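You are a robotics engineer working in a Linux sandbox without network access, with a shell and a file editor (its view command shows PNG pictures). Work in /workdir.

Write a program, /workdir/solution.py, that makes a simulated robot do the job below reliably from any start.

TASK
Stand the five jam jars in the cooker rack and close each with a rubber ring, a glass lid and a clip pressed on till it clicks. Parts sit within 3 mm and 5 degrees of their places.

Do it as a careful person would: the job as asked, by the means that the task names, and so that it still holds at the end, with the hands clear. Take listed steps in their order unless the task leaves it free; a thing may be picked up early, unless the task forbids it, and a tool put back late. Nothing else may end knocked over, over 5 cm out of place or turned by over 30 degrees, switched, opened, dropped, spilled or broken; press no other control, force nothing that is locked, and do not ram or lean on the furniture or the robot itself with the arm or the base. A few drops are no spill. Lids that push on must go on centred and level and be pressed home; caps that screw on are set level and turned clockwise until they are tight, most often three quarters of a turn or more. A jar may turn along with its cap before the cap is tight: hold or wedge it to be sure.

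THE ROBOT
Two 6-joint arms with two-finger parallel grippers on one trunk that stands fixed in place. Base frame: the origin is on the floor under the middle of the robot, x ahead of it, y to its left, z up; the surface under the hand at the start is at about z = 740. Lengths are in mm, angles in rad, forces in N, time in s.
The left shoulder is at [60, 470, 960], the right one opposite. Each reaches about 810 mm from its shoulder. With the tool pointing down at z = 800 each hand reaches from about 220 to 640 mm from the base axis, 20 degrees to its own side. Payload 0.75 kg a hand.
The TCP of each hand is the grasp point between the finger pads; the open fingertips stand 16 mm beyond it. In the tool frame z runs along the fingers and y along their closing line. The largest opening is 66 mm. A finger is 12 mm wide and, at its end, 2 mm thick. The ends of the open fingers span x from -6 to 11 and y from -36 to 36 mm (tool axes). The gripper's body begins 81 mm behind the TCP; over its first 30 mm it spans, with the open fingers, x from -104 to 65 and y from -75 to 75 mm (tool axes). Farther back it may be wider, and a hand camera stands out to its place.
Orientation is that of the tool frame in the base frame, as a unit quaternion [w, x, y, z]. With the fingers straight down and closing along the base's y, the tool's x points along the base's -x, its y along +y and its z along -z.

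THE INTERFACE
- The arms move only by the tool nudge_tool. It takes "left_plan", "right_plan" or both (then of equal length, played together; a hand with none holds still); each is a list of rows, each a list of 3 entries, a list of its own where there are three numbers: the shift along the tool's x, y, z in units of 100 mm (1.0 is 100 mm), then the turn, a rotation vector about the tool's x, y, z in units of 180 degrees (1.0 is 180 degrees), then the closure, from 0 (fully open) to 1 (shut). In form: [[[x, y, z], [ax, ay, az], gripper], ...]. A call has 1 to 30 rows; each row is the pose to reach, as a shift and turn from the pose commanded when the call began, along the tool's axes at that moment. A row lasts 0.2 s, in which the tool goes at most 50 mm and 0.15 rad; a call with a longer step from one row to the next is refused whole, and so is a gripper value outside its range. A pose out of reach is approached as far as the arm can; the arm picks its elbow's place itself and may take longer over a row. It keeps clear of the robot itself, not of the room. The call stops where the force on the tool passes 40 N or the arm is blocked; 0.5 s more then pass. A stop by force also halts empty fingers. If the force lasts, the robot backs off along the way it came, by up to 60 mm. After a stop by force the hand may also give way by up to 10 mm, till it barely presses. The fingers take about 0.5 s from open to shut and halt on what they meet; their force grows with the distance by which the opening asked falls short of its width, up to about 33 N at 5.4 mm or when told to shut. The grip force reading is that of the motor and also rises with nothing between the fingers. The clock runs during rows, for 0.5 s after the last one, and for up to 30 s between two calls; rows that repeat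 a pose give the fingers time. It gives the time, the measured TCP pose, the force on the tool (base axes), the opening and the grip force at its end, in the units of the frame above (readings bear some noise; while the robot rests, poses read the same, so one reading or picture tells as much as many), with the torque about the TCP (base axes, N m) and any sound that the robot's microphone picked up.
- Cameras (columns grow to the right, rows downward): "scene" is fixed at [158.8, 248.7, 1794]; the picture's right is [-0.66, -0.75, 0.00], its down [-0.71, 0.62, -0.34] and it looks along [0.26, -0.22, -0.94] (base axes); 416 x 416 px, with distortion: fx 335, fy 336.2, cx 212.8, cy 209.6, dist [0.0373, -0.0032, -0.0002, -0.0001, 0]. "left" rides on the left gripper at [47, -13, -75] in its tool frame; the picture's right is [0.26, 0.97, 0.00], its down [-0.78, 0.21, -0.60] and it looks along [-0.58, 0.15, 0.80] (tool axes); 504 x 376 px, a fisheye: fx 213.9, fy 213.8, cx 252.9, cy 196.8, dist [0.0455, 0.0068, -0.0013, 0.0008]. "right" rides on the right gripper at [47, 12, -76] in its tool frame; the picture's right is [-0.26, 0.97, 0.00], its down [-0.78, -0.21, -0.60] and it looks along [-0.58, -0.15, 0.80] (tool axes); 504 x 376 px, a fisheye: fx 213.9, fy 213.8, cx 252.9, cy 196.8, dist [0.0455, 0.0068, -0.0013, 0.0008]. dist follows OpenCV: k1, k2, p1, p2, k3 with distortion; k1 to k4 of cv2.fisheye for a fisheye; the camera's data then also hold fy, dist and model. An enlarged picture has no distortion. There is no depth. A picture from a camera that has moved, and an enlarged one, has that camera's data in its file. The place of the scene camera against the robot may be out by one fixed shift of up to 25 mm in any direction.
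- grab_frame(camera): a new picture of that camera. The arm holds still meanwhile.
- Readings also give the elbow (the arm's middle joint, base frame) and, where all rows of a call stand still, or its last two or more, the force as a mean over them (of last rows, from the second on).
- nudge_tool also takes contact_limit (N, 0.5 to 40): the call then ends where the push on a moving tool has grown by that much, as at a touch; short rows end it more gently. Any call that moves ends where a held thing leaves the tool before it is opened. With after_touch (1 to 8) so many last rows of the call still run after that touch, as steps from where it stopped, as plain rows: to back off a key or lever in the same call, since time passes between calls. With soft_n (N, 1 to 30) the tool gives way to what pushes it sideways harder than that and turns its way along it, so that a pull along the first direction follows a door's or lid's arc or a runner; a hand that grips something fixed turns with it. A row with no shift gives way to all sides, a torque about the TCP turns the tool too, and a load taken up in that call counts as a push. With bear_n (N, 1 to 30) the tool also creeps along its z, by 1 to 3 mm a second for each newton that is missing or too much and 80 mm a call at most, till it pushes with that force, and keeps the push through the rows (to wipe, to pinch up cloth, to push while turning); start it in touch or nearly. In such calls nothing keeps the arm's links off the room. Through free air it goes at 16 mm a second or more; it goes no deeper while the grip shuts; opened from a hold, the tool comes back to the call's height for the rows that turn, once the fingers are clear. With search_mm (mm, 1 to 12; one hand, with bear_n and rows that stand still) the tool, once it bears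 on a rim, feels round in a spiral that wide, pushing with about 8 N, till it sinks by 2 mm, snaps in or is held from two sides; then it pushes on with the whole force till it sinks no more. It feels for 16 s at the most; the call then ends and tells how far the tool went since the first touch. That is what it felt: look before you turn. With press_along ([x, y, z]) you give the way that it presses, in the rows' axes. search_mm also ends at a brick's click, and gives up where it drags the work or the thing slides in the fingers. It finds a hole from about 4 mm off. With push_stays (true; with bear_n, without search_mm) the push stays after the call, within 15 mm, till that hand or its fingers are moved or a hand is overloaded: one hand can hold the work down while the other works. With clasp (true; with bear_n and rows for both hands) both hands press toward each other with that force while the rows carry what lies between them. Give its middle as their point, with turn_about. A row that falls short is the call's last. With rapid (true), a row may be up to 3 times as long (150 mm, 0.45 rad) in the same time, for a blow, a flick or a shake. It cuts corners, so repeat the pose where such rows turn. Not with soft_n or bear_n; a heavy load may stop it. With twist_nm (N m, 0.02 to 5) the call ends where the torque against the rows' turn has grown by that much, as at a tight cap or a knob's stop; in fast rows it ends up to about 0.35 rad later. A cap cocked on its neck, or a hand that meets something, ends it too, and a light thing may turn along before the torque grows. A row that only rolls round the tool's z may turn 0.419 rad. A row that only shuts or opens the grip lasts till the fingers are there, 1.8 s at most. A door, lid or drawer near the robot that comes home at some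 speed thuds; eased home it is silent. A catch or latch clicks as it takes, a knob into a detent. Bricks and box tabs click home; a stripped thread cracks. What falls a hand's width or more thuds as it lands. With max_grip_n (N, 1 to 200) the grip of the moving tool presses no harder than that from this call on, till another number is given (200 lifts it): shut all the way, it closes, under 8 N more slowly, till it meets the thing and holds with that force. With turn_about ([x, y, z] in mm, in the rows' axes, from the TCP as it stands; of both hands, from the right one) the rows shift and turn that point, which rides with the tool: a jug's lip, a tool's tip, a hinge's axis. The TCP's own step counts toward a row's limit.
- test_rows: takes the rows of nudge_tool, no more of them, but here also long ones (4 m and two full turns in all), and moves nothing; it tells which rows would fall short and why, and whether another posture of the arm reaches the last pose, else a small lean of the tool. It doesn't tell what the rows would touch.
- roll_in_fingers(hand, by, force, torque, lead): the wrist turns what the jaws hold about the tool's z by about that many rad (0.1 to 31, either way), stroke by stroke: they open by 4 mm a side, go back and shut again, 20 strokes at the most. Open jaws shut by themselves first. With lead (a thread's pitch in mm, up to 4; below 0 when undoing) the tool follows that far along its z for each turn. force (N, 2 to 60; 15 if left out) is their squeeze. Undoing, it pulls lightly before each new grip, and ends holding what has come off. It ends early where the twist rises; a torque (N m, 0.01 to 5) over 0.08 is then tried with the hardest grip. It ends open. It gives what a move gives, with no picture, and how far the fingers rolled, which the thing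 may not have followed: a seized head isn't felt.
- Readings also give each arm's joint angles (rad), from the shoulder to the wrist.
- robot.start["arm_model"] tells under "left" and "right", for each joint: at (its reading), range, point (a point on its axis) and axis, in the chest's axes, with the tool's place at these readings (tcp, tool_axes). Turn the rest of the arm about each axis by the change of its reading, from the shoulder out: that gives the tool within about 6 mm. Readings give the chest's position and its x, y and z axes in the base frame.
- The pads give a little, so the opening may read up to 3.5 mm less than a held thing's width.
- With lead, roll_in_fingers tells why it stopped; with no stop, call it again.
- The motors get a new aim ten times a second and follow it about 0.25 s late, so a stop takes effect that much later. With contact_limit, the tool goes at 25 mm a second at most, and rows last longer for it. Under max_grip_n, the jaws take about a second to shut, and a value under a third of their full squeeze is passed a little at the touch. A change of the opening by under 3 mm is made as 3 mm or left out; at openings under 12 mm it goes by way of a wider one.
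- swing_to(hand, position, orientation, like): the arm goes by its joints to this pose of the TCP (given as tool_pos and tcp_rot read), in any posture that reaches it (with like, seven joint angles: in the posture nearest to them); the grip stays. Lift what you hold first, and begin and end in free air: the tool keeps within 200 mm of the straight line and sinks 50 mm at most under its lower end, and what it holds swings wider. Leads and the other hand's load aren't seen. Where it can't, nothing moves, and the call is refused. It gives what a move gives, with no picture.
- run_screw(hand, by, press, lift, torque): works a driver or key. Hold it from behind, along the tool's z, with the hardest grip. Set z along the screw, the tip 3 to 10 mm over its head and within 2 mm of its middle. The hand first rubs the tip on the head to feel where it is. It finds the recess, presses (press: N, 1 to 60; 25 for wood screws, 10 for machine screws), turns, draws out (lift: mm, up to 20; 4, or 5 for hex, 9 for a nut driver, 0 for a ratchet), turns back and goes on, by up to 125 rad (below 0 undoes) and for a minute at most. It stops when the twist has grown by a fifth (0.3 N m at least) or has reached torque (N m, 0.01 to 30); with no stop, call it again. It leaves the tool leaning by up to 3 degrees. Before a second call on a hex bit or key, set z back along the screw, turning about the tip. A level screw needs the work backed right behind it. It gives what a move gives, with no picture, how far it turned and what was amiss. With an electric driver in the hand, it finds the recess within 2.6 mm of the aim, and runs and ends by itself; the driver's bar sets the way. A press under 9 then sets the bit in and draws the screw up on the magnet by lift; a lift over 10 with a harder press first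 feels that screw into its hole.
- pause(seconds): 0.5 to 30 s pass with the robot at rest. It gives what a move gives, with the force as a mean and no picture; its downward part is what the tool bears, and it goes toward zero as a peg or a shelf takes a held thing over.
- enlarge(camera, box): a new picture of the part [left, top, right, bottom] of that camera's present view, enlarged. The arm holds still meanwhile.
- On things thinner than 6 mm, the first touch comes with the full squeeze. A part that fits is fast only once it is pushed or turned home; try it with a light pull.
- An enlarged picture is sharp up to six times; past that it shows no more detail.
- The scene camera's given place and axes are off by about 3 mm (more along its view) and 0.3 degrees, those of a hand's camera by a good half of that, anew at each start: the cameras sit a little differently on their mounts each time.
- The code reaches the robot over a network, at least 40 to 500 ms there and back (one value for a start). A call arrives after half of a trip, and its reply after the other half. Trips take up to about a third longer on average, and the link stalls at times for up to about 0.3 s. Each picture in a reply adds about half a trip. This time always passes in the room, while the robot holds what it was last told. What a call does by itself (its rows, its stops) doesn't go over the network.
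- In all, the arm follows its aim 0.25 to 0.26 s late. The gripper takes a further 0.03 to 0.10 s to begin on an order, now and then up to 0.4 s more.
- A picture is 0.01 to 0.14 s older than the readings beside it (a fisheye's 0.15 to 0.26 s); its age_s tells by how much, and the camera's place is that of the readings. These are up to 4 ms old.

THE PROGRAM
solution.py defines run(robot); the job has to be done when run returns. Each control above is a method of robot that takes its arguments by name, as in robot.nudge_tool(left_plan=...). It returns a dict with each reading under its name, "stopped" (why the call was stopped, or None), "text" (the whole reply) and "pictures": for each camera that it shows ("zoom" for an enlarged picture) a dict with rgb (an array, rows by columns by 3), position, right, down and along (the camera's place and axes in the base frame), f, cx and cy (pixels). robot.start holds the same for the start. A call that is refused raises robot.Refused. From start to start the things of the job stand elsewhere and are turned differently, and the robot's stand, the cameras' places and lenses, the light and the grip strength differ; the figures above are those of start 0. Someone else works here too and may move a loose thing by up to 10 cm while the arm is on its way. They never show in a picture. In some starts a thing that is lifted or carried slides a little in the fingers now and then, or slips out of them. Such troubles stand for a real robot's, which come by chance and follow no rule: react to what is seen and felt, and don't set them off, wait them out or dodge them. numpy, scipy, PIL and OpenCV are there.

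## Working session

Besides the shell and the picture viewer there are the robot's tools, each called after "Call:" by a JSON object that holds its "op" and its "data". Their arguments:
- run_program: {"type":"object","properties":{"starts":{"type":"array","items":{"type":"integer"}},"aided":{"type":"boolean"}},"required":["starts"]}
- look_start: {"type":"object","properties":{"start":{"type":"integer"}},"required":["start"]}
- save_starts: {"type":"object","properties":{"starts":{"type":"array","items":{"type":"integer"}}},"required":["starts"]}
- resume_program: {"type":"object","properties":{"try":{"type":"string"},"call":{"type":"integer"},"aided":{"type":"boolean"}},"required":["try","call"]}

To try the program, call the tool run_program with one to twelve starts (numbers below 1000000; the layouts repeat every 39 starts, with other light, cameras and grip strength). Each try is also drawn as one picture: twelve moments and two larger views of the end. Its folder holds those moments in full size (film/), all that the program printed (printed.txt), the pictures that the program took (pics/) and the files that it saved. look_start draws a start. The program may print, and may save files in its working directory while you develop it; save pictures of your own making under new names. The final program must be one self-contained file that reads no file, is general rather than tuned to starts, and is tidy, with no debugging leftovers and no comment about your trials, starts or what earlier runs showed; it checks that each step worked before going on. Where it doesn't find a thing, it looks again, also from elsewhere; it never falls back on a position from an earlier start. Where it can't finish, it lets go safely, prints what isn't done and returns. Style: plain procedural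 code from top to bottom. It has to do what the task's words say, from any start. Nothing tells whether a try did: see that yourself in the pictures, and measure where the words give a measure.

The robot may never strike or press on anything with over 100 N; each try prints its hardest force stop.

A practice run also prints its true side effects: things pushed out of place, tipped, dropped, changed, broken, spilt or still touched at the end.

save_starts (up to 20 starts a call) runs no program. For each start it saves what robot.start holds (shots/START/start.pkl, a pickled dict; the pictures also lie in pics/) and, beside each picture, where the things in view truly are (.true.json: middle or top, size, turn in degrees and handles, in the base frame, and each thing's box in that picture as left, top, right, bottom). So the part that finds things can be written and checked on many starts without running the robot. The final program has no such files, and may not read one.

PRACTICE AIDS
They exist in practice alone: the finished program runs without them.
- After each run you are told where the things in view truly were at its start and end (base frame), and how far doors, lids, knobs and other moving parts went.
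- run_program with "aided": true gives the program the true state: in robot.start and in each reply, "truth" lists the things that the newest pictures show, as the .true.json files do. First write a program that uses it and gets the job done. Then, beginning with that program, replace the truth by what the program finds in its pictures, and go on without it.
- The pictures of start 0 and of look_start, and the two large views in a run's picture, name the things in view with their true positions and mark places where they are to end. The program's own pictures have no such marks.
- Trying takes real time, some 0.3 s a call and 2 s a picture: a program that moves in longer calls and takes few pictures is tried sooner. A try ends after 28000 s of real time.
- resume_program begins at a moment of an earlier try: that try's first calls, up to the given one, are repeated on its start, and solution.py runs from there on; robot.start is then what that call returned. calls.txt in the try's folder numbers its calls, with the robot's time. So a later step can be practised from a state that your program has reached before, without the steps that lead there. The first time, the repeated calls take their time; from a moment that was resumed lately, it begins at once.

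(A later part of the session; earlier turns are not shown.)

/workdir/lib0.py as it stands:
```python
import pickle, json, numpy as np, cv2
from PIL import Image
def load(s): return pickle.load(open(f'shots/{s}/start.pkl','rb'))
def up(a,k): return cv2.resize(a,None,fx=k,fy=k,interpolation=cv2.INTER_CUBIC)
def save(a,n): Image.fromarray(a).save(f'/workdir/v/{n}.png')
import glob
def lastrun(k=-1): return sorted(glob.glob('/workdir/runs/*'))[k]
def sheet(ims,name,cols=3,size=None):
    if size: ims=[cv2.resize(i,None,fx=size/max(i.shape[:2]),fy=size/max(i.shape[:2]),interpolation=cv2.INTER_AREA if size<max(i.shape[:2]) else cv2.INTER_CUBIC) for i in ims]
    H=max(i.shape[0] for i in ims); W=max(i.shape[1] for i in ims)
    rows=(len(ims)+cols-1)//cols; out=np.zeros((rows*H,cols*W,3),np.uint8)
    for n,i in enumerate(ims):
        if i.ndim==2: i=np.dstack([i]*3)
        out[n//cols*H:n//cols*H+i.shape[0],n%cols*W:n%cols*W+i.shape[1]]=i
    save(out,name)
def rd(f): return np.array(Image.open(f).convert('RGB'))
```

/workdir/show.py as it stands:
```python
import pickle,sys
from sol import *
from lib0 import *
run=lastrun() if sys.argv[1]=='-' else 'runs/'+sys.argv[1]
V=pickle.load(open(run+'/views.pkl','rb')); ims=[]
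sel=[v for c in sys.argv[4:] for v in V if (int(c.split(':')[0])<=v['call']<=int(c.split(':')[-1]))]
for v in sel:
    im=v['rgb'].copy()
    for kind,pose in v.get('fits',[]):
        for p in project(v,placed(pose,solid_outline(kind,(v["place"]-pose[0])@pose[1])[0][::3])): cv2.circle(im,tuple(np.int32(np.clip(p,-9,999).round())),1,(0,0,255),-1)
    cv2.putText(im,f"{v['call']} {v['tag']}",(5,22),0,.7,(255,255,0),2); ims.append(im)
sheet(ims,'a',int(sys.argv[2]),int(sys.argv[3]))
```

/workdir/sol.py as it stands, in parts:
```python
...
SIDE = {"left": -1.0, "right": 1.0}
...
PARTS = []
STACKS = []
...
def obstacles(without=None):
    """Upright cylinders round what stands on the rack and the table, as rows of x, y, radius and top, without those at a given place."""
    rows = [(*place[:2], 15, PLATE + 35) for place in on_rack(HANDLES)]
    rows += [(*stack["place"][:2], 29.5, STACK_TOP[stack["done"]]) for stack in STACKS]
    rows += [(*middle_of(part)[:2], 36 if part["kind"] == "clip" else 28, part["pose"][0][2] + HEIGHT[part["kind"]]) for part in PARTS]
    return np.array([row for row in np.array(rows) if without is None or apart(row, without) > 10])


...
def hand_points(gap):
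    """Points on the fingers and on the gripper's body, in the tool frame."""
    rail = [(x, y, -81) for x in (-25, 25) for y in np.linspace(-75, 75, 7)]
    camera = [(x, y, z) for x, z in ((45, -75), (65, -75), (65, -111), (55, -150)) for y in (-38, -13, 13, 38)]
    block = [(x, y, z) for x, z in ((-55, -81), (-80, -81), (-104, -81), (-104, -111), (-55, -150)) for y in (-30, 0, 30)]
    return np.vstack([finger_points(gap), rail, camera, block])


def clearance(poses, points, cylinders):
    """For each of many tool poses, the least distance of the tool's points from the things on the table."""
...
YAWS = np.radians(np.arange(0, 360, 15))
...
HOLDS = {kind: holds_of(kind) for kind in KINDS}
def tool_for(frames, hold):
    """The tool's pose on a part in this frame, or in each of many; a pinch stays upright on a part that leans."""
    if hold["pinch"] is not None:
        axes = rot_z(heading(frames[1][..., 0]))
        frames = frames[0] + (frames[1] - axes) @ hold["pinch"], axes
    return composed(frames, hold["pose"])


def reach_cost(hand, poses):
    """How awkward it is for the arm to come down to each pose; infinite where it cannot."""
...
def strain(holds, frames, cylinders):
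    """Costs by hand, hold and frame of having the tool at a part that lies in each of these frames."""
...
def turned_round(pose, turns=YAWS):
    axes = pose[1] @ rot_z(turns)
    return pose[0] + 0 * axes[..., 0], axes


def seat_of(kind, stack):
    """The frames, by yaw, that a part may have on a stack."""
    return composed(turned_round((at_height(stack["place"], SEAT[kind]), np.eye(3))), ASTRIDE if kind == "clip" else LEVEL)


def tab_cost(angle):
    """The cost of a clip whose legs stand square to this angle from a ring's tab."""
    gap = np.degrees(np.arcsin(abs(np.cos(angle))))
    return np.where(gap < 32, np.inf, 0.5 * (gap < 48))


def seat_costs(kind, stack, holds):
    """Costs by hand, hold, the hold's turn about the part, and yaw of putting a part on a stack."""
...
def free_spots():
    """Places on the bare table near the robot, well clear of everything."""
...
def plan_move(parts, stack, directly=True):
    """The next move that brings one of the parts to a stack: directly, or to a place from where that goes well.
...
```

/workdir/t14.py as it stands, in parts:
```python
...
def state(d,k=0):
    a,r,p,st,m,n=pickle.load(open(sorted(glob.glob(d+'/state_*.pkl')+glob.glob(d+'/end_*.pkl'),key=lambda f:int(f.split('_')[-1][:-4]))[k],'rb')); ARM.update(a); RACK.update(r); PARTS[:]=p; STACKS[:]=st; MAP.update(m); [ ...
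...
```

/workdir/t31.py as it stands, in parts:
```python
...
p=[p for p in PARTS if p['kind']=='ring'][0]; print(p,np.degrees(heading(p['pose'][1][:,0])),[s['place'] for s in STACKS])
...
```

```bash
cd /workdir && tail -60 runs/027_start12/out.txt | cut -c1-200; cat runs/027_start12/printed.txt | tail; ls runs/027_start12
```

```text
[720]   sight clip 1.0 [1.5 1.5 0.4] deg [0.  0.  0.4]
[720] MOVE clip left 20 17 18.21 [337.4 209.8 740. ] -> [370. -20. 740.] relay
[727]   sight clip 0.96 [0.8 0.6 0.3] deg [ 0.   0.  -0.8]
[733] grip clip 1.1 miss [ 0.5 -1.1 -0.5] F [-2.2  1.5  2.1]
[746]   sight clip 1.0 [ 0.1 -0.   0.2] deg [0.  0.  0.6]
[746] MOVE clip right 8 17 18.4 [431.5 -98.5 740.4] -> [ 450. -220.  740.] relay
[753]   sight clip 1.0 [-0.2  0.3  0.1] deg [0.  0.  0.2]
[761] grip clip 1.4 miss [ 1. -0.  0.] F [-1.7 -1.9  1.4]
[777]   sight clip 0.98 [0.1 0.3 0.4] deg [ 0.   0.  -1.5]
[777] MOVE clip left 8 17 18.34 [440.6 197.6 740. ] -> [350.  80. 740.] relay
[784]   sight clip 1.0 [-0.5 -0.   0.9] deg [0. 0. 0.]
[790] grip clip 1.4 miss [0.9 0.7 1.2] F [-1.1  1.2  2.9]
[803]   sight clip 1.0 [-1.7 -0.4  0.3] deg [0.  0.  4.6]
[803] MOVE clip left 20 17 18.44 [348.3  79.6 740.3] -> [490. 200. 740.] relay
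[808]   sight clip 1.0 [-0.1  0.5 -0.1] deg [ 0.  0. -0.]
[815] grip clip 1.1 miss [ 0.6 -1.2  2.1] F [-1.7  1.5  2.8]
[831]   sight clip 1.0 [ 1.1 -2.   0.8] deg [0.  0.  0.5]
[831] MOVE clip right 20 17 18.15 [370.1 -20.  740.2] -> [ 470. -140.  740.] relay
[838]   sight clip 1.0 [-0.4 -0.8  0.3] deg [0. 0. 0.]
[844] grip clip 1.8 miss [-0.3  1.2  0.4] F [-1.1 -1.1  2.1]
[857]   sight clip 1.0 [-2.  -0.3  0.2] deg [ 0.  0. -5.]
[857] MOVE clip left -40 66 1.51 [491.1 198.  740.8] -> [489.  -28.3 821.4] seat
[864]   sight clip 1.0 [-0.1 -1.   0.2] deg [ 0.  0. -0.]
[870] grip clip 61.2 miss [ 0.1 -0.9 -1.1] F [-1.9  1.6  1.9]
[872] SWING REFUSED [ 1.1  0.9  0.9 -0.9  1.   1.5]
[876]   held clip 0.75 [ 0.4  0.7 -0.2] deg [-0.1 -0.1  1.1]
[876]   under lid 0.72 [-0.4 -0.1  0.2] deg [0. 0. 0.]
[882] down True miss [ 0.5 -1.3  2.2] F [-3.1  4.   2.6] 61.2
[885] press 14 F [-2.2  2.1 11.8] moved [-0.8  0.3 -1.6] 0.54 ['heard: snap']
[889]   left clip 0.87 [-1.1 -0.9  0.8] deg [ 0.3 -0.7 -0.7]
[889]     on lid 0.56 [-0.6 -0.7  0.6] deg [0. 0. 0.]
[889] MOVE clip right 20 17 4.66 [ 468.  -140.3  740.2] -> [390. -60. 740.] relay
[896]   sight clip 1.0 [-0.3  0.1  0.1] deg [ 0.   0.  -0.2]
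[902] grip clip 1.4 miss [ 1.3 -0.1 -0.7] F [-2.8 -2.8  2.1]
[915]   sight clip 1.0 [-1.5 -0.7  0.1] deg [ 0.   0.  -4.6]
[915] MOVE clip left -40 66 1.15 [388.5 -60.7 740.1] -> [566.4  81.8 821.4] seat
[922]   sight clip 1.0 [0.7 0.8 0.2] deg [ 0.   0.  -0.3]
[928] grip clip 61.2 miss [0.  0.8 1.1] F [-0.2  0.2  1.6]
[936]   held clip 0.89 [-0.7  0.  -0.2] deg [-0.4  1.1  0. ]
[936]   under lid 0.74 [0.2 0.9 0.4] deg [0. 0. 0.]
[944] down True miss [ 0.3 -1.   2. ] F [-5.5  3.1  5. ] 61.2
[949] press 22 F [ 1.6  0.2 20.4] moved [ 0.  -0.2 -1.3] 0.62 ['heard: snap']
[953]   left clip 0.88 [-0.9 -0.6  0.6] deg [-0.8  0.1  0. ]
[953]     on lid 0.58 [-0.5  0.9  0.4] deg [0. 0. 0.]
[953] MOVE clip right 20 17 5.33 [ 450.1 -219.7  740.4] -> [ 350. -100.  740.] relay
[960]   sight clip 1.0 [-0.   0.2 -0.1] deg [ 0.   0.  -0.1]
[969] grip clip 1.1 miss [1.1 0.8 1.7] F [-1.1 -1.3  2.6]
[982]   sight clip 1.0 [1.1 1.4 0.4] deg [ 0.   0.  -0.1]
[982] MOVE clip left -40 66 1.71 [351.1 -98.6 740.4] -> [489.   61.3 821.4] seat
[989]   sight clip 1.0 [ 1.6  0.7 -0.7] deg [ 0.   0.  -0.1]
[995] grip clip 61.2 miss [-0.2 -0.7 -1.1] F [-2.9  4.6  2.9]
[1003]   held clip 0.85 [-0.4 -0.   0.1] deg [-0.1 -0.4  0. ]
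[1003]   under lid 0.81 [-0.1  0.1  0.4] deg [0. 0. 0.]
[1009] down True miss [-0.4 -1.1  2.4] F [-3.5  3.8  4.2] 61.2
[1016] press 30 F [-5.   4.1 27.1] moved [ 0.  -1.4 -1.7] 0.35 ['heard: snap']
[1020]   left clip 0.89 [-1.3 -2.1  0.6] deg [ 0.1 -0.7  0.9]
[1020]     on lid 0.63 [-0.4 -1.7  0.4] deg [0. 0. 0.]
[1023] kept end
[1023] real 1965.66 cpu 130.0
[1023] DONE [3, 4, 4, 4, 4]
Not done: the place near x 618, y 13 lacks its clip.
calls.txt
end_1023.pkl
film
film.png
log.pkl
out.txt
pics
printed.txt
solution.py
state_135.pkl
state_280.pkl
state_450.pkl
state_577.pkl
views.pkl
```

```bash
cd /workdir && tail -70 runs/027_start17/out.txt | cut -c1-200; cat runs/027_start17/printed.txt | tail
```

```text
[744] MOVE clip right 20 17 4.27 [316.   65.5 740. ] -> [ 390. -360.  740.] relay
[750]   sight clip 1.0 [1.1 0.  0.4] deg [0.  0.  0.4]
[757] grip clip 1.0 miss [0.1 1.  1.1] F [-1.7 -4.4  2.2]
[772]   sight clip 0.82 [ 0.1 -1.2  0.2] deg [ 0.   0.  -0.1]
[772] MOVE clip right -40 66 0.51 [ 390.1 -361.2  740.2] -> [ 467.  -133.6  821.4] seat
[777]   sight clip 0.92 [ 1.  -0.4  0.5] deg [0.  0.  0.2]
[783] grip clip 61.1 miss [-0.1 -0.4  0. ] F [-3.4 -0.8  3.2]
[791]   held clip 0.88 [0.4 0.2 0. ] deg [0.7 0.5 0.4]
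[791]   under lid 0.82 [0.4 0.  0.5] deg [0. 0. 0.]
[798] down True miss [0.7 0.9 2.3] F [-1.5  0.1  3.2] 61.1
[803] press 22 F [-1.1 -1.4 19.3] moved [-0.2  0.1 -1.5] 0.42 ['heard: snap']
[807]   left clip 0.86 [0.9 0.6 0.3] deg [ 0.3 -0.  -0.4]
[807]     on lid 0.66 [1.4 0.4 0.5] deg [0. 0. 0.]
[807] MOVE clip left -40 66 3.07 [380.6 247.3 740. ] -> [528.5 -75.8 821.4] seat
[814]   sight clip 1.0 [ 0.4 -0.5  0.5] deg [ 0.   0.  -0.2]
[820] grip clip 61.1 miss [ 1.2 -0.2  0.4] F [-1.7  0.4  2.4]
[828]   held clip 0.83 [-0.9 -0.8 -1.6] deg [-0.6 -0.7 -0. ]
[828]   under lid 0.81 [ 0.1  1.3 -1.2] deg [0. 0. 0.]
[834] down True miss [ 1.8 -0.2  4.1] F [-1.2  2.3  1. ] 61.1
[839] press 22 F [ 0.6 -1.3 18.8] moved [-0.2 -0.6 -1.6] 0.43 ['heard: snap']
[843]   left clip 0.89 [ 1.7 -0.6  1.9] deg [-0.2 -0.2 -0.1]
[843]     on lid 0.69 [2.7 0.3 0.1] deg [0. 0. 0.]
[843] MOVE clip right 8 17 5.01 [269.7 -37.8 740. ] -> [ 330. -280.  740.] relay
[850]   sight clip 1.0 [ 0.7 -0.2  0.6] deg [ 0.   0.  -0.8]
[857] grip clip 1.7 miss [-0.   1.7  0.2] F [-0.3  0.   3.4]
[870]   sight clip 1.0 [ 2.1 -2.6  0.5] deg [0.  0.  4.6]
[870] MOVE clip right -40 66 0.6 [ 332.1 -282.6  740.5] -> [ 390.6 -108.2  821.4] seat
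[875]   sight clip 1.0 [0.  0.4 0.2] deg [0.  0.  0.2]
[881] grip clip 61.4 miss [0.2 0.4 2.2] F [-5.1 -2.1  6.6]
[885] SWING REFUSED [ 1.   0.2  2.2  1.4 -0.4 -1. ]
[889]   held clip 0.9 [-0.1  0.3  0.6] deg [ 0.6 -0.2  0.1]
[889]   under lid 0.98 [-0.3  0.8  0.5] deg [0. 0. 0.]
[896] down True miss [ 1.6 -0.5  1.6] F [-1.5 -1.9  4. ] 61.4
[903] press 30 F [ 0.  -1.8 24.1] moved [ 0.1  0.3 -1.2] 0.16 ['heard: snap']
[907]   left clip 0.89 [ 1.2 -0.7  0.6] deg [ 0.2 -0.2 -0.2]
[907]     on lid 0.74 [1.2 0.7 0.6] deg [0. 0. 0.]
[907] MOVE clip left 20 17 4.51 [258.4 196.3 740. ] -> [330. 280. 740.] relay
[914]   sight clip 1.0 [ 0.7 -1.3  0.4] deg [ 0.  0. -0.]
[920] grip clip 1.3 miss [-0.2 -0.9  1. ] F [-1.6  1.5  2.4]
[934]   sight clip 1.0 [1.5 0.2 0.6] deg [ 0.   0.  -1.7]
[934] MOVE clip left -40 66 0.66 [331.5 280.2 740.6] -> [474.2  -2.9 821.4] seat
[939]   sight clip 0.95 [0.3 0.9 0.3] deg [ 0.   0.  -0.3]
[945] grip clip 61.1 miss [ 0.8 -0.4  0.6] F [-3.7  1.4  2.8]
[953]   held clip 0.9 [-0.9 -0.3  0. ] deg [ 0.5  0.3 -0.4]
[953]   under lid 0.8 [-0.3  1.1  0.1] deg [0. 0. 0.]
[959] down True miss [ 1.1 -0.2  3. ] F [-2.8  2.   2.5] 61.1
[964] press 22 F [-2.1  3.4 19.4] moved [-0.8 -0.9 -1.6] 0.83 ['heard: snap']
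[968]   left clip 0.87 [ 0.2 -0.8  0.8] deg [-0.6 -0.1  0.4]
[968]     on lid 0.64 [ 0.4 -0.2  0.5] deg [0. 0. 0.]
[968] MOVE clip left 43 17 6.18 [204.2  49.3 740. ] -> [330. 280. 740.] relay
[975]   sight clip 0.3 [-0.8 -0.9 -1.1] deg [ 0.   0.  -0.9]
[979] MOVE clip left 43 17 6.2 [203.9  48.8 740. ] -> [330. 280. 740.] relay
[983]   sight clip 0.29 [-1.7 -0.3 -2.3] deg [ 0.   0.  -0.6]
[987] MOVE clip left 43 17 6.21 [204.   48.9 740. ] -> [330. 280. 740.] relay
[991]   sight clip 0.27 [-0.8 -0.3 -1.4] deg [ 0.   0.  -0.8]
[995] MOVE clip left 32 17 6.57 [203.9  48.8 740. ] -> [410. 380. 740.] relay
[999]   sight clip 0.44 [-0.1 -1.1 -1.2] deg [ 0.   0.  -0.8]
[1003] MOVE clip left 32 17 6.66 [203.9  48.9 740. ] -> [330. 280. 740.] relay
[1007]   sight clip 0.37 [-0.1 -0.2 -0.4] deg [ 0.   0.  -1.6]
[1011] MOVE clip left 32 17 7.62 [204.   48.8 740. ] -> [410. 380. 740.] relay
[1015]   sight clip 0.46 [ 0.1 -1.2 -0.7] deg [ 0.   0.  -0.7]
[1019] MOVE clip left 48 17 6.93 [204.1  48.7 740. ] -> [330. 280. 740.] relay
[1023]   sight clip 0.26 [-0.3 -1.1 -0.8] deg [ 0.   0.  -1.4]
[1027] MOVE clip left 20 17 8.86 [204.2  48.6 740. ] -> [410. 380. 740.] relay
[1031]   sight clip 0.55 [-0.  -1.1 -1.2] deg [ 0.   0.  -0.8]
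[1035] MOVE clip left 43 17 7.89 [204.  49. 740.] -> [330. 280. 740.] relay
[1039]   sight clip 0.27 [-0.1 -1.1 -1.5] deg [ 0.   0.  -0.8]
[1045] kept end
[1045] real 2001.72 cpu 177.06
[1045] DONE [4, 4, 3, 4, 4]
Not done: the place near x 386, y -21 lacks its clip.
```

```bash
cd /workdir && grep -n "clip" runs/027_start12/out.txt | head -40 | cut -c1-200; OMP_NUM_THREADS=1 python3 show.py 027_start17 4 400 975:1000
```

```text
121:[577] MOVE clip left -40 66 3.27 [426.1 297.6 740. ] -> [568.2 -62.  821.4] seat
122:[584]   sight clip 0.98 [-0.3  0.1  0.9] deg [ 0.   0.  -0.2]
123:[590] grip clip 61.2 miss [ 0.2 -0.3  0.2] F [-2.7  0.7  4. ]
124:[598]   held clip 0.88 [-0.3 -0.3  0. ] deg [-1.1 -0.3 -0.3]
128:[612]   left clip 0.87 [-0.2 -0.6  0.2] deg [-0.4 -0.1  0.2]
130:[612] MOVE clip left 20 17 18.01 [635.2 475.7 740. ] -> [370. -20. 740.] relay
131:[617]   sight clip 1.0 [-0.5  0.   1.6] deg [0. 0. 0.]
132:[624] grip clip 1.4 miss [-0.7 -0.1 -1.3] F [0.7 0.1 1.7]
133:[638]   sight clip 1.0 [ 1.3 -1.4  0.5] deg [0.  0.  0.5]
134:[638] MOVE clip right 20 17 18.05 [371.3 -21.4 740.5] -> [ 470. -140.  740.] relay
135:[645]   sight clip 1.0 [-0.5 -1.2 -0.1] deg [0. 0. 0.]
136:[652] grip clip 1.1 miss [-0.3  1.4 -0. ] F [-1.4 -1.9  1.4]
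137:[666]   sight clip 1.0 [0.7 0.7 0.2] deg [0.  0.  0.3]
138:[666] MOVE clip right 20 17 18.03 [ 470.7 -139.3  740.2] -> [350.   0. 740.] relay
139:[671]   sight clip 1.0 [-0.1  0.2  0. ] deg [ 0.  0. -0.]
140:[678] grip clip 1.1 miss [0.1 0.7 0.8] F [-3.  -1.9  1.6]
141:[693]   sight clip 0.98 [1.3 1.6 0.6] deg [0.  0.  0.3]
142:[693] MOVE clip right 20 17 18.17 [351.3   1.6 740.6] -> [ 430. -100.  740.] relay
143:[698]   sight clip 0.98 [ 0.  -0.1 -0. ] deg [0. 0. 0.]
144:[707] grip clip 1.1 miss [ 1.  -0.1  1. ] F [-2.2 -3.8  1.6]
145:[720]   sight clip 1.0 [1.5 1.5 0.4] deg [0.  0.  0.4]
146:[720] MOVE clip left 20 17 18.21 [337.4 209.8 740. ] -> [370. -20. 740.] relay
147:[727]   sight clip 0.96 [0.8 0.6 0.3] deg [ 0.   0.  -0.8]
148:[733] grip clip 1.1 miss [ 0.5 -1.1 -0.5] F [-2.2  1.5  2.1]
149:[746]   sight clip 1.0 [ 0.1 -0.   0.2] deg [0.  0.  0.6]
150:[746] MOVE clip right 8 17 18.4 [431.5 -98.5 740.4] -> [ 450. -220.  740.] relay
151:[753]   sight clip 1.0 [-0.2  0.3  0.1] deg [0.  0.  0.2]
152:[761] grip clip 1.4 miss [ 1. -0.  0.] F [-1.7 -1.9  1.4]
153:[777]   sight clip 0.98 [0.1 0.3 0.4] deg [ 0.   0.  -1.5]
154:[777] MOVE clip left 8 17 18.34 [440.6 197.6 740. ] -> [350.  80. 740.] relay
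155:[784]   sight clip 1.0 [-0.5 -0.   0.9] deg [0. 0. 0.]
156:[790] grip clip 1.4 miss [0.9 0.7 1.2] F [-1.1  1.2  2.9]
157:[803]   sight clip 1.0 [-1.7 -0.4  0.3] deg [0.  0.  4.6]
158:[803] MOVE clip left 20 17 18.44 [348.3  79.6 740.3] -> [490. 200. 740.] relay
159:[808]   sight clip 1.0 [-0.1  0.5 -0.1] deg [ 0.  0. -0.]
160:[815] grip clip 1.1 miss [ 0.6 -1.2  2.1] F [-1.7  1.5  2.8]
161:[831]   sight clip 1.0 [ 1.1 -2.   0.8] deg [0.  0.  0.5]
162:[831] MOVE clip right 20 17 18.15 [370.1 -20.  740.2] -> [ 470. -140.  740.] relay
163:[838]   sight clip 1.0 [-0.4 -0.8  0.3] deg [0. 0. 0.]
164:[844] grip clip 1.8 miss [-0.3  1.2  0.4] F [-1.1 -1.1  2.1]
```

View /workdir/v/a.png

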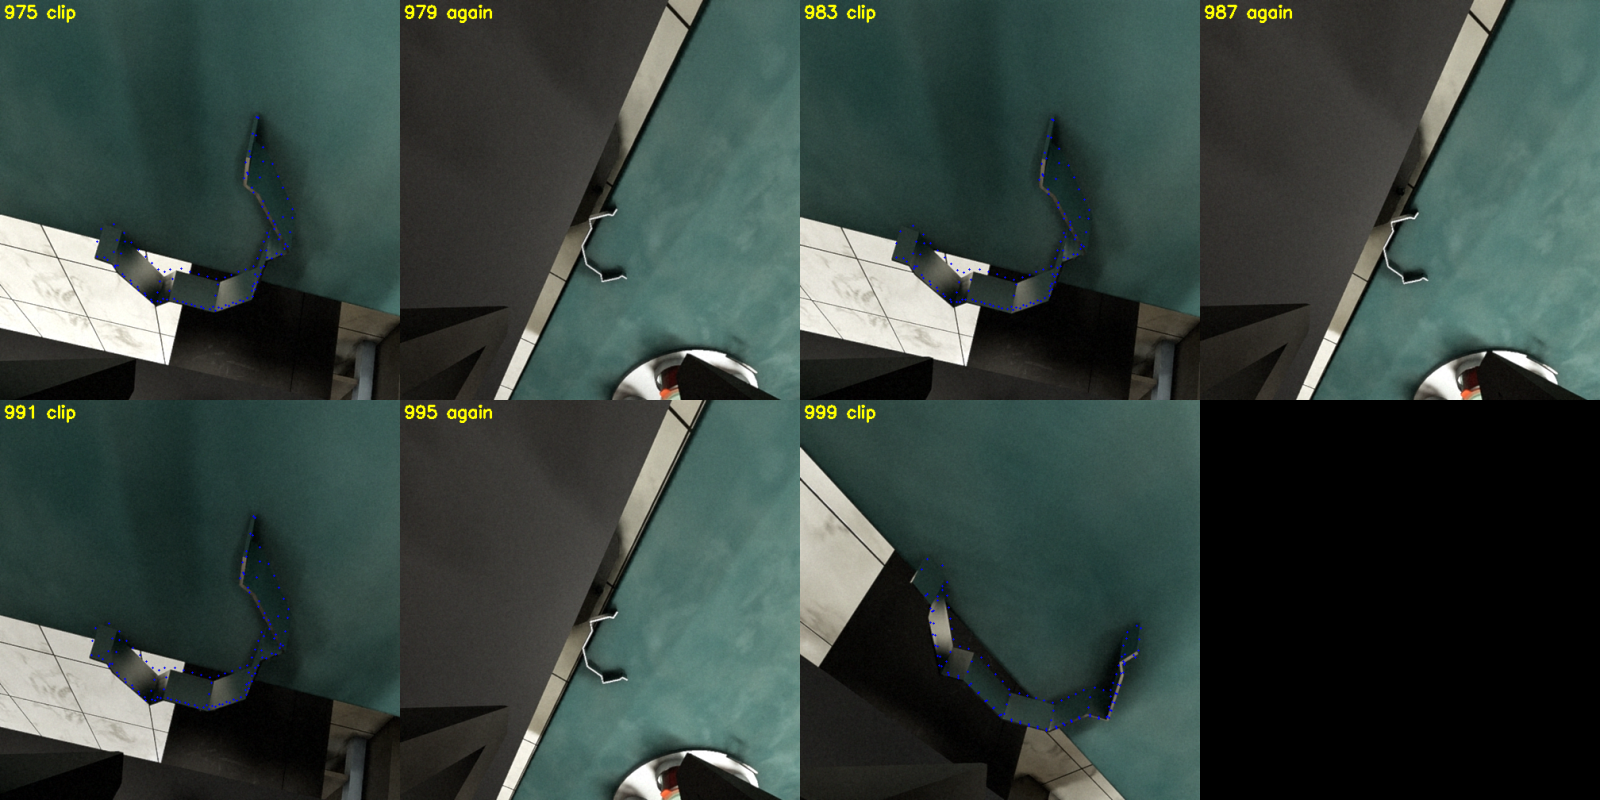

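View /workdir/runs/027_start12/film.png

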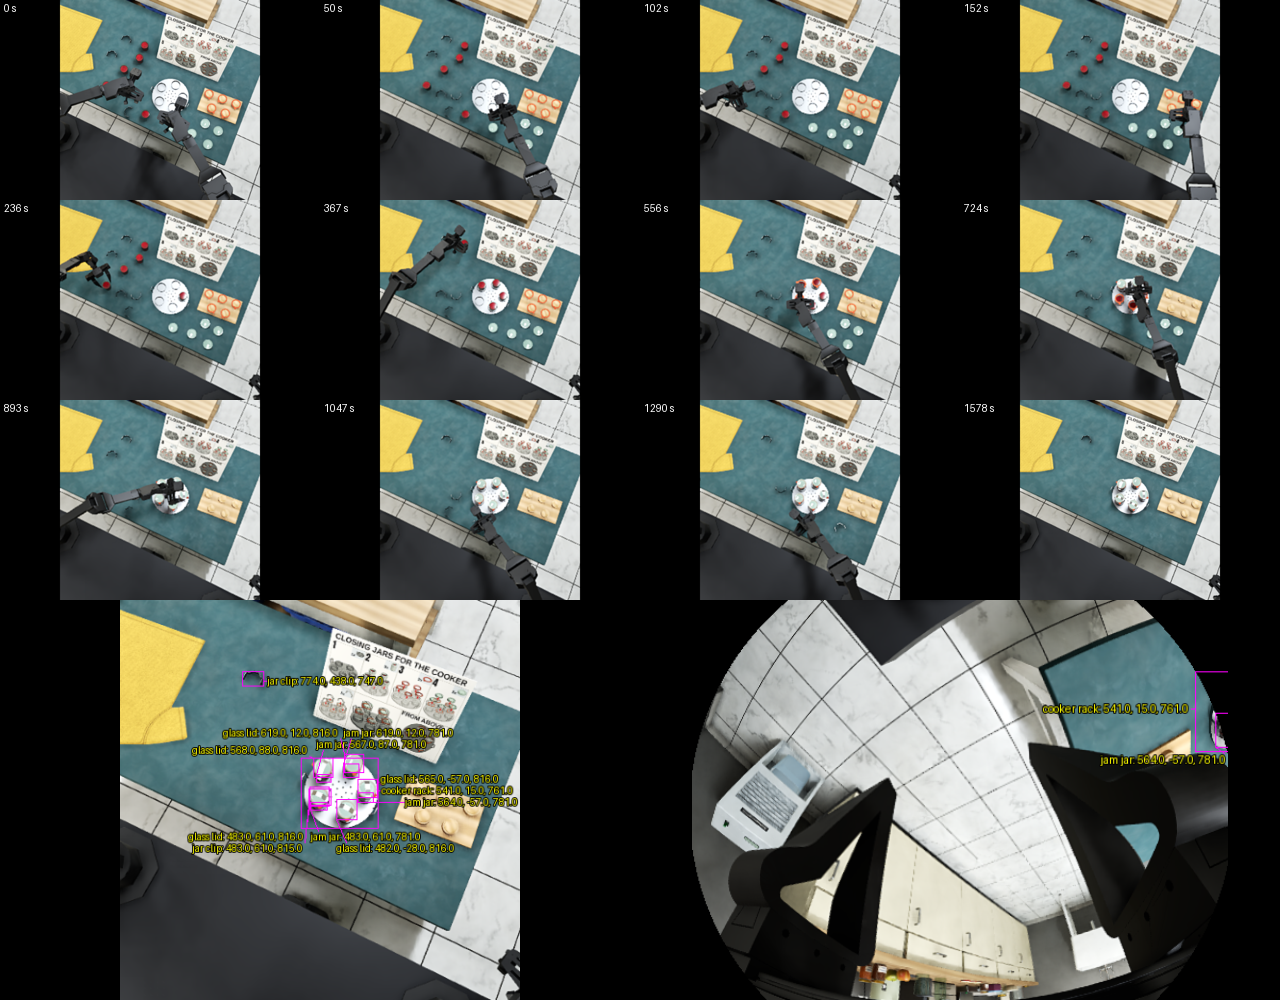

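```bash
cd /workdir && cat t14.py t31.py; cat > t33.py <<'E'
from t14 import *
import sol
from sol import *
state('runs/027_start12',3)
print([(s['place'],s['done'],np.degrees(s['tab'])) for s in STACKS])
print([(p['kind'],p['pose'][0]) for p in PARTS])
holds=HOLDS['clip']
for st in STACKS:
    seat=seat_costs('clip',st,holds)
    print(st['place'],seat[:,0,0].round(1))
sp=free_spots()
for place in sp:
    c=strain(holds[:1],turned_round((place,np.eye(3))),obstacles())
    print(place,c.min(-1).ravel())
E
OMP_NUM_THREADS=1 timeout 300 python3 t33.py
```

```text
import pickle,sys,glob
from sol import *
from lib0 import *
from t12 import plan_picture
def state(d,k=0):
    a,r,p,st,m,n=pickle.load(open(sorted(glob.glob(d+'/state_*.pkl')+glob.glob(d+'/end_*.pkl'),key=lambda f:int(f.split('_')[-1][:-4]))[k],'rb')); ARM.update(a); RACK.update(r); PARTS[:]=p; STACKS[:]=st; MAP.update(m); [(q.setdefault('misfits',0),q.setdefault('seated',False)) for q in PARTS]; return n
if __name__=='__main__':
  ims=[]
  for d in sys.argv[1:]:
    d='runs/'+d; state(d); ims.append(plan_picture([v for v in pickle.load(open(d+'/views.pkl','rb')) if v['tag']=='survey']))
    print(d,[(p['kind'],p['pose'][0].round(),round(p['quality'],2)) for p in PARTS if p['quality']<.75])
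  sheet(ims,'a',2)
import pickle,sys
from sol import *
from t14 import state
from lib0 import *
np.set_printoptions(precision=1,suppress=True,linewidth=200)
state('runs/026_start4',-1)
for st in STACKS: st['done']=min(st['done'],2)
p=[p for p in PARTS if p['kind']=='ring'][0]; print(p,np.degrees(heading(p['pose'][1][:,0])),[s['place'] for s in STACKS])
for name in ('map','nomap'):
    c=pick_costs(p,obstacles(middle_of(p))); print(name,c.min(2))
    if name=='map':
        i,j=cell_of(p['pose'][0]); print(MAP['height'][i-8:i+16:2,j-20:j+21:4].clip(740).astype(int)-740); MAP['height']*=0
V=pickle.load(open('runs/026_start4/views.pkl','rb'))
sheet([v['rgb'] for v in V if v['tag']=='again'],'a',3,450)
state('runs/026_start4',-1)
for st in STACKS: st['done']=min(st['done'],2)
cyl=obstacles(middle_of(p)); print(cyl)
for hold in HOLDS['ring'][12:20]:
    poses=tool_for(turned_round(p['pose']),hold)
    print('lean',round(np.degrees(np.arcsin(-hold['pose'][1][2,0]))),'room',(clearance(poses,hand_points(17),cyl)-2).astype(int))
    print('      L', np.minimum(reach_cost('left',poses),99).astype(int)); print('      R', np.minimum(reach_cost('right',poses),99).astype(int))
[(array([618.,  13., 748.]), 3, np.float64(-149.39091832995237)), (array([566.,  89., 748.]), 3, np.float64(91.07842986276499)), (array([482.,  61., 748.]), 3, np.float64(-150.6987597223788)), (array([482., -28., 748.]), 3, np.float64(-149.9705889254046)), (array([565., -56., 748.]), 3, np.float64(-105.0))]
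[('clip', array([774., 440., 740.])), ('clip', array([635., 476., 740.])), ('clip', array([337., 210., 740.])), ('clip', array([426., 298., 740.])), ('clip', array([441., 198., 740.]))]
[618.  13. 748.] [[inf inf inf inf inf inf inf inf inf inf inf inf inf inf inf inf inf inf inf inf inf inf inf  3.]
 [inf inf  3.  3.  4. inf inf inf inf inf inf inf inf inf inf inf inf inf inf inf inf inf inf inf]]
[566.  89. 748.] [[inf inf inf inf inf inf inf inf inf inf inf inf inf inf inf inf inf  4.  1.  1.  2. inf inf inf]
 [inf inf inf  6. inf inf inf inf inf inf inf inf inf inf inf inf inf inf inf inf inf inf inf inf]]
[482.  61. 748.] [[ 1.  2.  2. inf inf inf inf inf inf inf inf inf inf inf inf inf  1.  3. inf inf inf inf inf  2.]
 [ 4.  2.  2.  5.  6.  3. inf inf inf inf inf inf inf inf inf inf inf inf inf inf inf inf inf inf]]
[482. -28. 748.] [[ 1. inf inf inf inf inf inf inf inf inf inf inf inf inf inf inf inf  3. inf inf inf inf inf  3.]
 [ 1.  1.  2. inf  4.  2. inf inf inf inf inf inf inf inf inf inf inf inf inf inf inf inf inf  3.]]
[565. -56. 748.] [[inf inf inf inf inf inf inf inf inf inf inf inf inf inf inf inf inf inf inf  5.  3. inf inf inf]
 [inf inf  7. inf  3.  1.  1. inf inf inf inf inf inf inf inf inf inf inf inf inf inf inf inf inf]]
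[350.   0. 740.] [1. 1.]
[370. -20. 740.] [1. 1.]
[350.  40. 740.] [1. 1.]
[350. -60. 740.] [1. 0.]
[350.  80. 740.] [1. 1.]
[390. -60. 740.] [1. 0.]
[ 350. -100.  740.] [0. 0.]
[390.  80. 740.] [0. 1.]
[370. 120. 740.] [0. 1.]
[ 410. -100.  740.] [1. 0.]
[ 350. -160.  740.] [1. 0.]
[ 410. -160.  740.] [inf  0.]
[ 470. -140.  740.] [inf  1.]
[ 350. -220.  740.] [inf  0.]
[ 410. -220.  740.] [inf  0.]
[ 470. -200.  740.] [inf  0.]
[ 350. -280.  740.] [inf  0.]
[ 410. -280.  740.] [inf  0.]
[ 490. -260.  740.] [inf  0.]
[350. 340. 740.] [ 1. inf]
[510. 260. 740.] [ 1. inf]
[ 350. -360.  740.] [inf  0.]
[ 450. -340.  740.] [inf  0.]
[410. 380. 740.] [ 0. inf]
[490. 340. 740.] [ 0. inf]
```

```bash
cd /workdir && cat > t33.py <<'E'
from t14 import *
import sol
from sol import *
np.set_printoptions(precision=1,suppress=True,linewidth=220)
state('runs/027_start12',3)
STACKS[4]['done']=4; del PARTS[3]
holds=HOLDS['clip']
st=STACKS[0]
seat=seat_costs('clip',st,holds)
print(st['place'],seat[:,0,0].round(1))
m=plan_move(PARTS,st); print(m['cost'],m['hand'],m['end'][0])
state('runs/027_start12',-1)
st=STACKS[0]
seat=seat_costs('clip',st,holds)
print(st['place'],seat[:,0,0].round(1))
fr=seat_of('clip',st); cyl=obstacles(st['place'])
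poses=tool_for(fr,holds[0])
print('room',clearance(poses,hand_points(66),cyl)-2)
for h in SIDE: print(h,reach_cost(h,poses))
print(tab_cost(YAWS-st['tab']))
E
OMP_NUM_THREADS=1 timeout 300 python3 t33.py
```

```text
[618.2  13.3 748. ] [[inf inf inf inf inf inf inf inf inf inf inf inf inf inf inf inf inf inf inf inf inf inf inf inf]
 [inf inf inf inf inf inf inf inf inf inf inf inf inf inf inf inf inf inf inf inf inf inf inf inf]]
18.00623530394317 left [370. -20. 740.]
[618.2  13.3 748. ] [[inf inf inf inf inf inf inf inf inf inf inf inf inf inf inf inf inf inf inf inf inf inf inf inf]
 [inf inf inf inf inf inf inf inf inf inf inf inf inf inf inf inf inf inf inf inf inf inf inf inf]]
room [ -3.1   0.5  -4.  -10.  -10.   -3.8   0.5   0.5  -0.    7.6  11.1   5.9   5.9  -0.    5.9   6.6   0.5   0.5   3.8  -8.6 -10.  -10.   -6.1  -0.1]
left [inf inf inf inf inf inf inf inf inf inf inf inf inf inf inf inf inf inf inf inf 0.8 1.2 1.  0.9]
right [inf inf 1.2 0.8 1.9 inf inf inf inf inf inf inf inf inf inf inf inf inf inf inf inf inf inf inf]
[0.  0.  0.  0.  0.  0.5 inf inf inf inf inf 0.5 0.  0.  0.  0.  0.  0.5 inf inf inf inf inf 0.5]
```

```bash
cd /workdir && cat mock.py; python3 - <<'E'
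import json,glob
for s in range(20):
    f=glob.glob(f'shots/{s}/pics/*scene*.true.json') or glob.glob(f'shots/{s}/**/*scene*.true.json',recursive=True)
    if not f: continue
    t=json.load(open(f[0])); t=t if isinstance(t,list) else t.get('things',t)
    r=[x for x in t if 'rack' in x['name']][0]
    print(s,{k:v for k,v in r.items() if k not in('box','name')},sorted(set(x['name'] for x in t)-{'jam jar','glass lid','cooker rack','jar clip','rubber ring'}))
E
```

```text
# kinematic mock: perfect arms, vision replaced by expected poses with optional failures; only to catch crashes in the job's logic
import sys,pickle,glob,random
import sol
from sol import *
from t14 import state
state('runs/'+sys.argv[1]); rng=np.random.default_rng(int(sys.argv[2])); FAIL=float(sys.argv[3])
for st in STACKS: st.update(tab=0.,tries=0)
for p in PARTS:
    if p['kind']=='ring' and p['pose'][1][0,0]==1: p['pose']=(p['pose'][0],rot_z(np.pi))
V=pickle.load(open('runs/'+sys.argv[1]+'/views.pkl','rb'))
N=[0]; CUR={}
def setpose(hand,pose):
    a=ARM[hand]; q=joints_for(hand,pose,a['q']); q=q-lag_for(hand,q,0); a.update(q=q,read=tool_at(hand,q),sent=pose); N[0]+=1
def send(robot,hand,poses,closures=None):
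    for p in poses: ARM[hand]['q']=joints_for(hand,p,ARM[hand]['q'])
    setpose(hand,poses[-1])
    if closures:
        ARM[hand]['closure']=closures[-1]; ARM[hand]['gap']=max(66*(1-closures[-1]),np.mean(CUR['move']['hold']['widths']) if closures[-1]==1 and rng.random()>FAIL else 0)
    if rng.random()<.3: HEARD.append('heard: snap')
    return dict(stopped=None,text='')
def swing(robot,hand,q):
    a=ARM[hand]; a.update(q=q,read=tool_at(hand,q),sent=tool_at(hand,q+lag_for(hand,q,0)),parked=False); N[0]+=2; return True
def follow(robot,hand,goals,step=35,touching=False):
    q=joints_to_reach(hand,goals[-1],ARM[hand]['q']); ARM[hand].update(q=q,read=tool_at(hand,q),sent=tool_at(hand,q+lag_for(hand,q,0))); N[0]+=1; return True
def look(robot,hand,points,margin=8):
    v=dict(V[-1]); v['fingers']=np.zeros(v['rgb'].shape[:2],np.float32); N[0]+=1
    return dict(seen_from(v,hand,true_pose(hand)),hand=hand,q=ARM[hand]['q'])
_fit=fit_outline
def fit_outline(view,outline,pose,spread,thin=False):
    if rng.random()<.02: _fit(view,outline,pose,spread,thin)
    return moved(pose,rng.normal(0,.15,6)*np.array(spread)),(0.9 if rng.random()>FAIL else .2)
_co=carry_out
def carry_out(robot,move):
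    CUR['move']=move; r=_co(robot,move); print(N[0],move['kind'],move['hand'],bool(move['stack']),r,flush=True); return r
LOST=[]
_forget=forget
def forget(part): LOST.append(part); _forget(part)
def note_parts(view,centre):
    for k in KINDS:
        if missing(k)>0 and rng.random()<.3: PARTS.append([p for p in LOST if p['kind']==k and p['pose'][0][2]<770][-1])
sol.has_colour=lambda *a:True
sol.spot=lambda *a:[]
for n in 'send swing follow look fit_outline carry_out forget note_parts'.split(): setattr(sol,n,globals()[n])
fill_rack(None); print([s['done'] for s in STACKS],N)
0 {'centre': [490.0, -32.0, 761.0], 'size': [250.0, 224.0, 42.0], 'yaw': -98.0, 'tilt': 0, 'foot_top_z': [740.0, 782.0]} []
1 {'centre': [514.0, -61.0, 761.0], 'size': [250.0, 224.0, 42.0], 'yaw': 180.0, 'tilt': 0, 'foot_top_z': [740.0, 782.0]} []
2 {'centre': [516.0, 38.0, 761.0], 'size': [250.0, 224.0, 42.0], 'yaw': -94.0, 'tilt': 0, 'foot_top_z': [740.0, 782.0]} []
3 {'centre': [556.0, 98.0, 761.0], 'size': [250.0, 224.0, 42.0], 'yaw': -106.0, 'tilt': 0, 'foot_top_z': [740.0, 782.0]} []
4 {'centre': [421.0, -34.0, 761.0], 'size': [250.0, 224.0, 42.0], 'yaw': -91.0, 'tilt': 0, 'foot_top_z': [740.0, 782.0]} []
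5 {'centre': [492.0, -67.0, 761.0], 'size': [250.0, 224.0, 42.0], 'yaw': -94.0, 'tilt': 0, 'foot_top_z': [740.0, 782.0]} []
6 {'centre': [467.0, 19.0, 761.0], 'size': [250.0, 224.0, 42.0], 'yaw': -89.0, 'tilt': 0, 'foot_top_z': [740.0, 782.0]} []
7 {'centre': [484.0, 69.0, 761.0], 'size': [250.0, 224.0, 42.0], 'yaw': -91.0, 'tilt': 0, 'foot_top_z': [740.0, 782.0]} []
8 {'centre': [543.0, -19.0, 761.0], 'size': [250.0, 224.0, 42.0], 'yaw': -96.0, 'tilt': 0, 'foot_top_z': [740.0, 782.0]} []
9 {'centre': [473.0, 123.0, 761.0], 'size': [250.0, 224.0, 42.0], 'yaw': -89.0, 'tilt': 0, 'foot_top_z': [740.0, 782.0]} []
10 {'centre': [498.0, 17.0, 761.0], 'size': [250.0, 224.0, 42.0], 'yaw': -87.0, 'tilt': 0, 'foot_top_z': [740.0, 782.0]} []
11 {'centre': [540.0, -2.0, 761.0], 'size': [250.0, 224.0, 42.0], 'yaw': -88.0, 'tilt': 0, 'foot_top_z': [740.0, 782.0]} []
12 {'centre': [541.0, 15.0, 761.0], 'size': [250.0, 224.0, 42.0], 'yaw': -91.0, 'tilt': 0, 'foot_top_z': [740.0, 782.0]} []
13 {'centre': [482.0, -7.0, 761.0], 'size': [250.0, 224.0, 42.0], 'yaw': -96.0, 'tilt': 0, 'foot_top_z': [740.0, 782.0]} []
14 {'centre': [470.0, -30.0, 761.0], 'size': [250.0, 224.0, 42.0], 'yaw': -90.0, 'tilt': 0, 'foot_top_z': [740.0, 782.0]} []
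15 {'centre': [470.0, -30.0, 761.0], 'size': [250.0, 224.0, 42.0], 'yaw': -90.0, 'tilt': 0, 'foot_top_z': [740.0, 782.0]} []
16 {'centre': [487.0, -36.0, 761.0], 'size': [250.0, 224.0, 42.0], 'yaw': 94.0, 'tilt': 0, 'foot_top_z': [740.0, 782.0]} []
17 {'centre': [445.0, -93.0, 761.0], 'size': [250.0, 224.0, 42.0], 'yaw': -94.0, 'tilt': 0, 'foot_top_z': [740.0, 782.0]} []
18 {'centre': [495.0, 8.0, 761.0], 'size': [250.0, 224.0, 42.0], 'yaw': -85.0, 'tilt': 0, 'foot_top_z': [740.0, 782.0]} []
19 {'centre': [459.0, -35.0, 761.0], 'size': [250.0, 224.0, 42.0], 'yaw': 0.0, 'tilt': 0, 'foot_top_z': [740.0, 782.0]} []
```

```bash
cd /workdir && for d in runs/02[3-7]_start*; do grep -B4 "PUT FAILED" $d/out.txt | grep -E "MOVE|grip|FAILED|held|under" | sed "s|^|$(basename $d) |" | cut -c1-150; done | tail -70; grep -h "^\[.*grip ring" runs/02[5-7]_start*/out.txt | awk '{print $4}' | sort -n | uniq -c | tr '\n' ';'
```

```text
023_start6 [4048] PUT FAILED True
023_start6 [4141]   under lid 0.85 [-4.6 -2.4  0.7] deg [0. 0. 0.]
023_start6 [4159] PUT FAILED True
023_start6 [4252]   under lid 0.86 [-4.4 -1.5  0.6] deg [0. 0. 0.]
023_start6 [4270] PUT FAILED True
026_start0 [520] grip lid 54.6 miss [4.3 2.7 1. ] F [-1.9 -1.5  1.9]
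026_start0 [526]   under ring 0.53 [-0.   0.4 -0.1] deg [0. 0. 0.]
026_start0 [526] PUT FAILED 54.6
026_start1 [491] MOVE lid right 32 66 0.62 [ 368.3 -222.5  740. ] -> [583.  -88.2 810. ] seat
026_start1 [502] grip lid 54.5 miss [ 2.8  1.6 -0.1] F [-2.1 -1.4  2. ]
026_start1 [504] STOP stopped in row 8 (right hand): the held thing left the tool; the commanded pose is now the measured one
026_start1 [504] PUT FAILED 0.0
026_start1 [575]   held lid 0.77 [ 0. -0. -0.] deg [-0.1  0.1 -1.3]
026_start1 [575]   under ring 0.84 [0.2 0.7 0.2] deg [0. 0. 0.]
026_start1 [581] PUT FAILED 54.7
026_start1 [636]   held lid 0.77 [ 0.1 -0.  -0.2] deg [-0.3  0.4 -0.1]
026_start1 [636]   under ring 0.87 [0.2 1.1 0.2] deg [0. 0. 0.]
026_start1 [641] PUT FAILED 54.5
026_start1 [696]   held lid 0.78 [ 0.1 -0.  -0.1] deg [-0.  -0.1 -0.9]
026_start1 [696]   under ring 0.84 [0.  0.7 0.2] deg [0. 0. 0.]
026_start1 [703] PUT FAILED 54.5
026_start1 [753]   held lid 0.76 [-0.1 -0.   0. ] deg [-0.7  0.8 -0.1]
026_start1 [753]   under ring 0.82 [-0.1  1.1  0.3] deg [0. 0. 0.]
026_start1 [758] PUT FAILED 54.2
026_start1 [811]   held lid 0.75 [-0.2 -0.   0.1] deg [-0.5  0.6 -0.5]
026_start1 [811]   under ring 0.84 [0.9 2.  0.4] deg [0. 0. 0.]
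026_start1 [817] PUT FAILED 53.3
026_start1 [892]   held lid 0.73 [-0.1  0.  -0. ] deg [-0.1  0.5 -0.2]
026_start1 [892]   under ring 0.67 [0.9 0.3 0.4] deg [0. 0. 0.]
026_start1 [898] PUT FAILED 54.7
026_start1 [952]   held lid 0.71 [ 0.1 -0.  -0.2] deg [ 0.   0.5 -0.1]
026_start1 [952]   under ring 0.74 [ 1.5 -0.7  0.2] deg [0. 0. 0.]
026_start1 [957] PUT FAILED 55.1
026_start1 [1033]   held lid 0.73 [-0.1 -0.  -0. ] deg [-0.   0.7 -0.2]
026_start1 [1033]   under ring 0.83 [2.6 2.1 0.1] deg [0. 0. 0.]
026_start1 [1038] PUT FAILED 54.9
026_start1 [1090]   held lid 0.75 [-0.1 -0.1  0. ] deg [-0.2  0.6 -0.4]
026_start1 [1090]   under ring 0.83 [ 2.6  3.3 -0.1] deg [0. 0. 0.]
026_start1 [1096] PUT FAILED 54.7
026_start1 [1150]   held lid 0.74 [ 0.1 -0.  -0.3] deg [ 0.1  0.2 -0.6]
026_start1 [1150]   under ring 0.85 [2.6 4.3 0.1] deg [0. 0. 0.]
026_start1 [1155] PUT FAILED 54.5
026_start2 [378] MOVE ring right 20 30 1.29 [ 483.5 -330.6  760. ] -> [449.8  93.  808. ] seat
026_start2 [389] grip ring 11.6 miss [-0.1  1.2 -1.4] F [-0.2 -0.2  1.5]
026_start2 [391] STOP stopped in row 4 (right hand): the held thing left the tool; the commanded pose is now the measured one
026_start2 [391] PUT FAILED 0.0
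026_start2 [609] grip lid 54.8 miss [-0.3 -0.3  0.3] F [-2.1 -2.   1.7]
026_start2 [615]   held lid 0.58 [ 0.8 -0.  -0.2] deg [-0.1 -0.6 -0.5]
026_start2 [615]   under ring 0.38 [ 0.   0.3 -0.2] deg [0. 0. 0.]
026_start2 [615] PUT FAILED 54.8
026_start2 [647] grip lid 54.8 miss [ 0.2 -0.   0.2] F [-1.9 -1.6  3.3]
026_start2 [653]   held lid 0.58 [ 0.   0.  -0.6] deg [ 0.  -0.2 -0.5]
026_start2 [653]   under ring 0.44 [-0.2 -0.  -0.7] deg [0. 0. 0.]
026_start2 [653] PUT FAILED 54.8
026_start4 [331] MOVE ring right 8 30 0.78 [ 432.1 -362.5  760. ] -> [491.9 -48.5 808. ] seat
026_start4 [342] grip ring 11.5 miss [-1.   0.2 -1. ] F [-0.9 -0.6  2. ]
026_start4 [345] STOP stopped (right hand): the held thing left the tool; the commanded pose is now the measured one
026_start4 [345] PUT FAILED 0.0
027_start14 [390] MOVE ring right 8 30 0.36 [ 539.8 -287.2  760. ] -> [413.8 -83.6 808. ] seat
027_start14 [403] grip ring 11.8 miss [-0.2 -0.4 -1. ] F [-0.7 -0.   1.4]
027_start14 [405] STOP stopped in row 4 (right hand): the held thing left the tool; the commanded pose is now the measured one
027_start14 [405] PUT FAILED 0.0
027_start17 [311] MOVE ring right 8 30 0.86 [ 556.7 -366.6  760. ] -> [526.2 -70.2 808. ] seat
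027_start17 [323] grip ring 11.6 miss [-0.5  0.4 -0.8] F [ 0.  -0.1  1.9]
027_start17 [325] STOP stopped in row 7 (right hand): the held thing left the tool; the commanded pose is now the measured one
027_start17 [325] PUT FAILED 0.0
027_start17 [386] MOVE ring right 8 30 0.54 [ 477.4 -326.5  760. ] -> [ 470.4 -138.3  808. ] seat
027_start17 [398] grip ring 11.6 miss [-0.7 -0.1 -0.9] F [-0.4 -0.3  1.9]
027_start17 [401] STOP stopped (right hand): the held thing left the tool; the commanded pose is now the measured one
027_start17 [401] PUT FAILED 0.0
      4 0.0;      1 4.3;      2 10.5;      1 10.8;      1 10.9;      1 11.0;      5 11.1;      3 11.2;      3 11.4;      5 11.5;     10 11.6;      5 11.7;     10 11.8;      8 11.9;     12 12.0;      7 12.1;     11 12.2;      3 12.3;     15 12.4;      5 12.5;     11 12.6;
```

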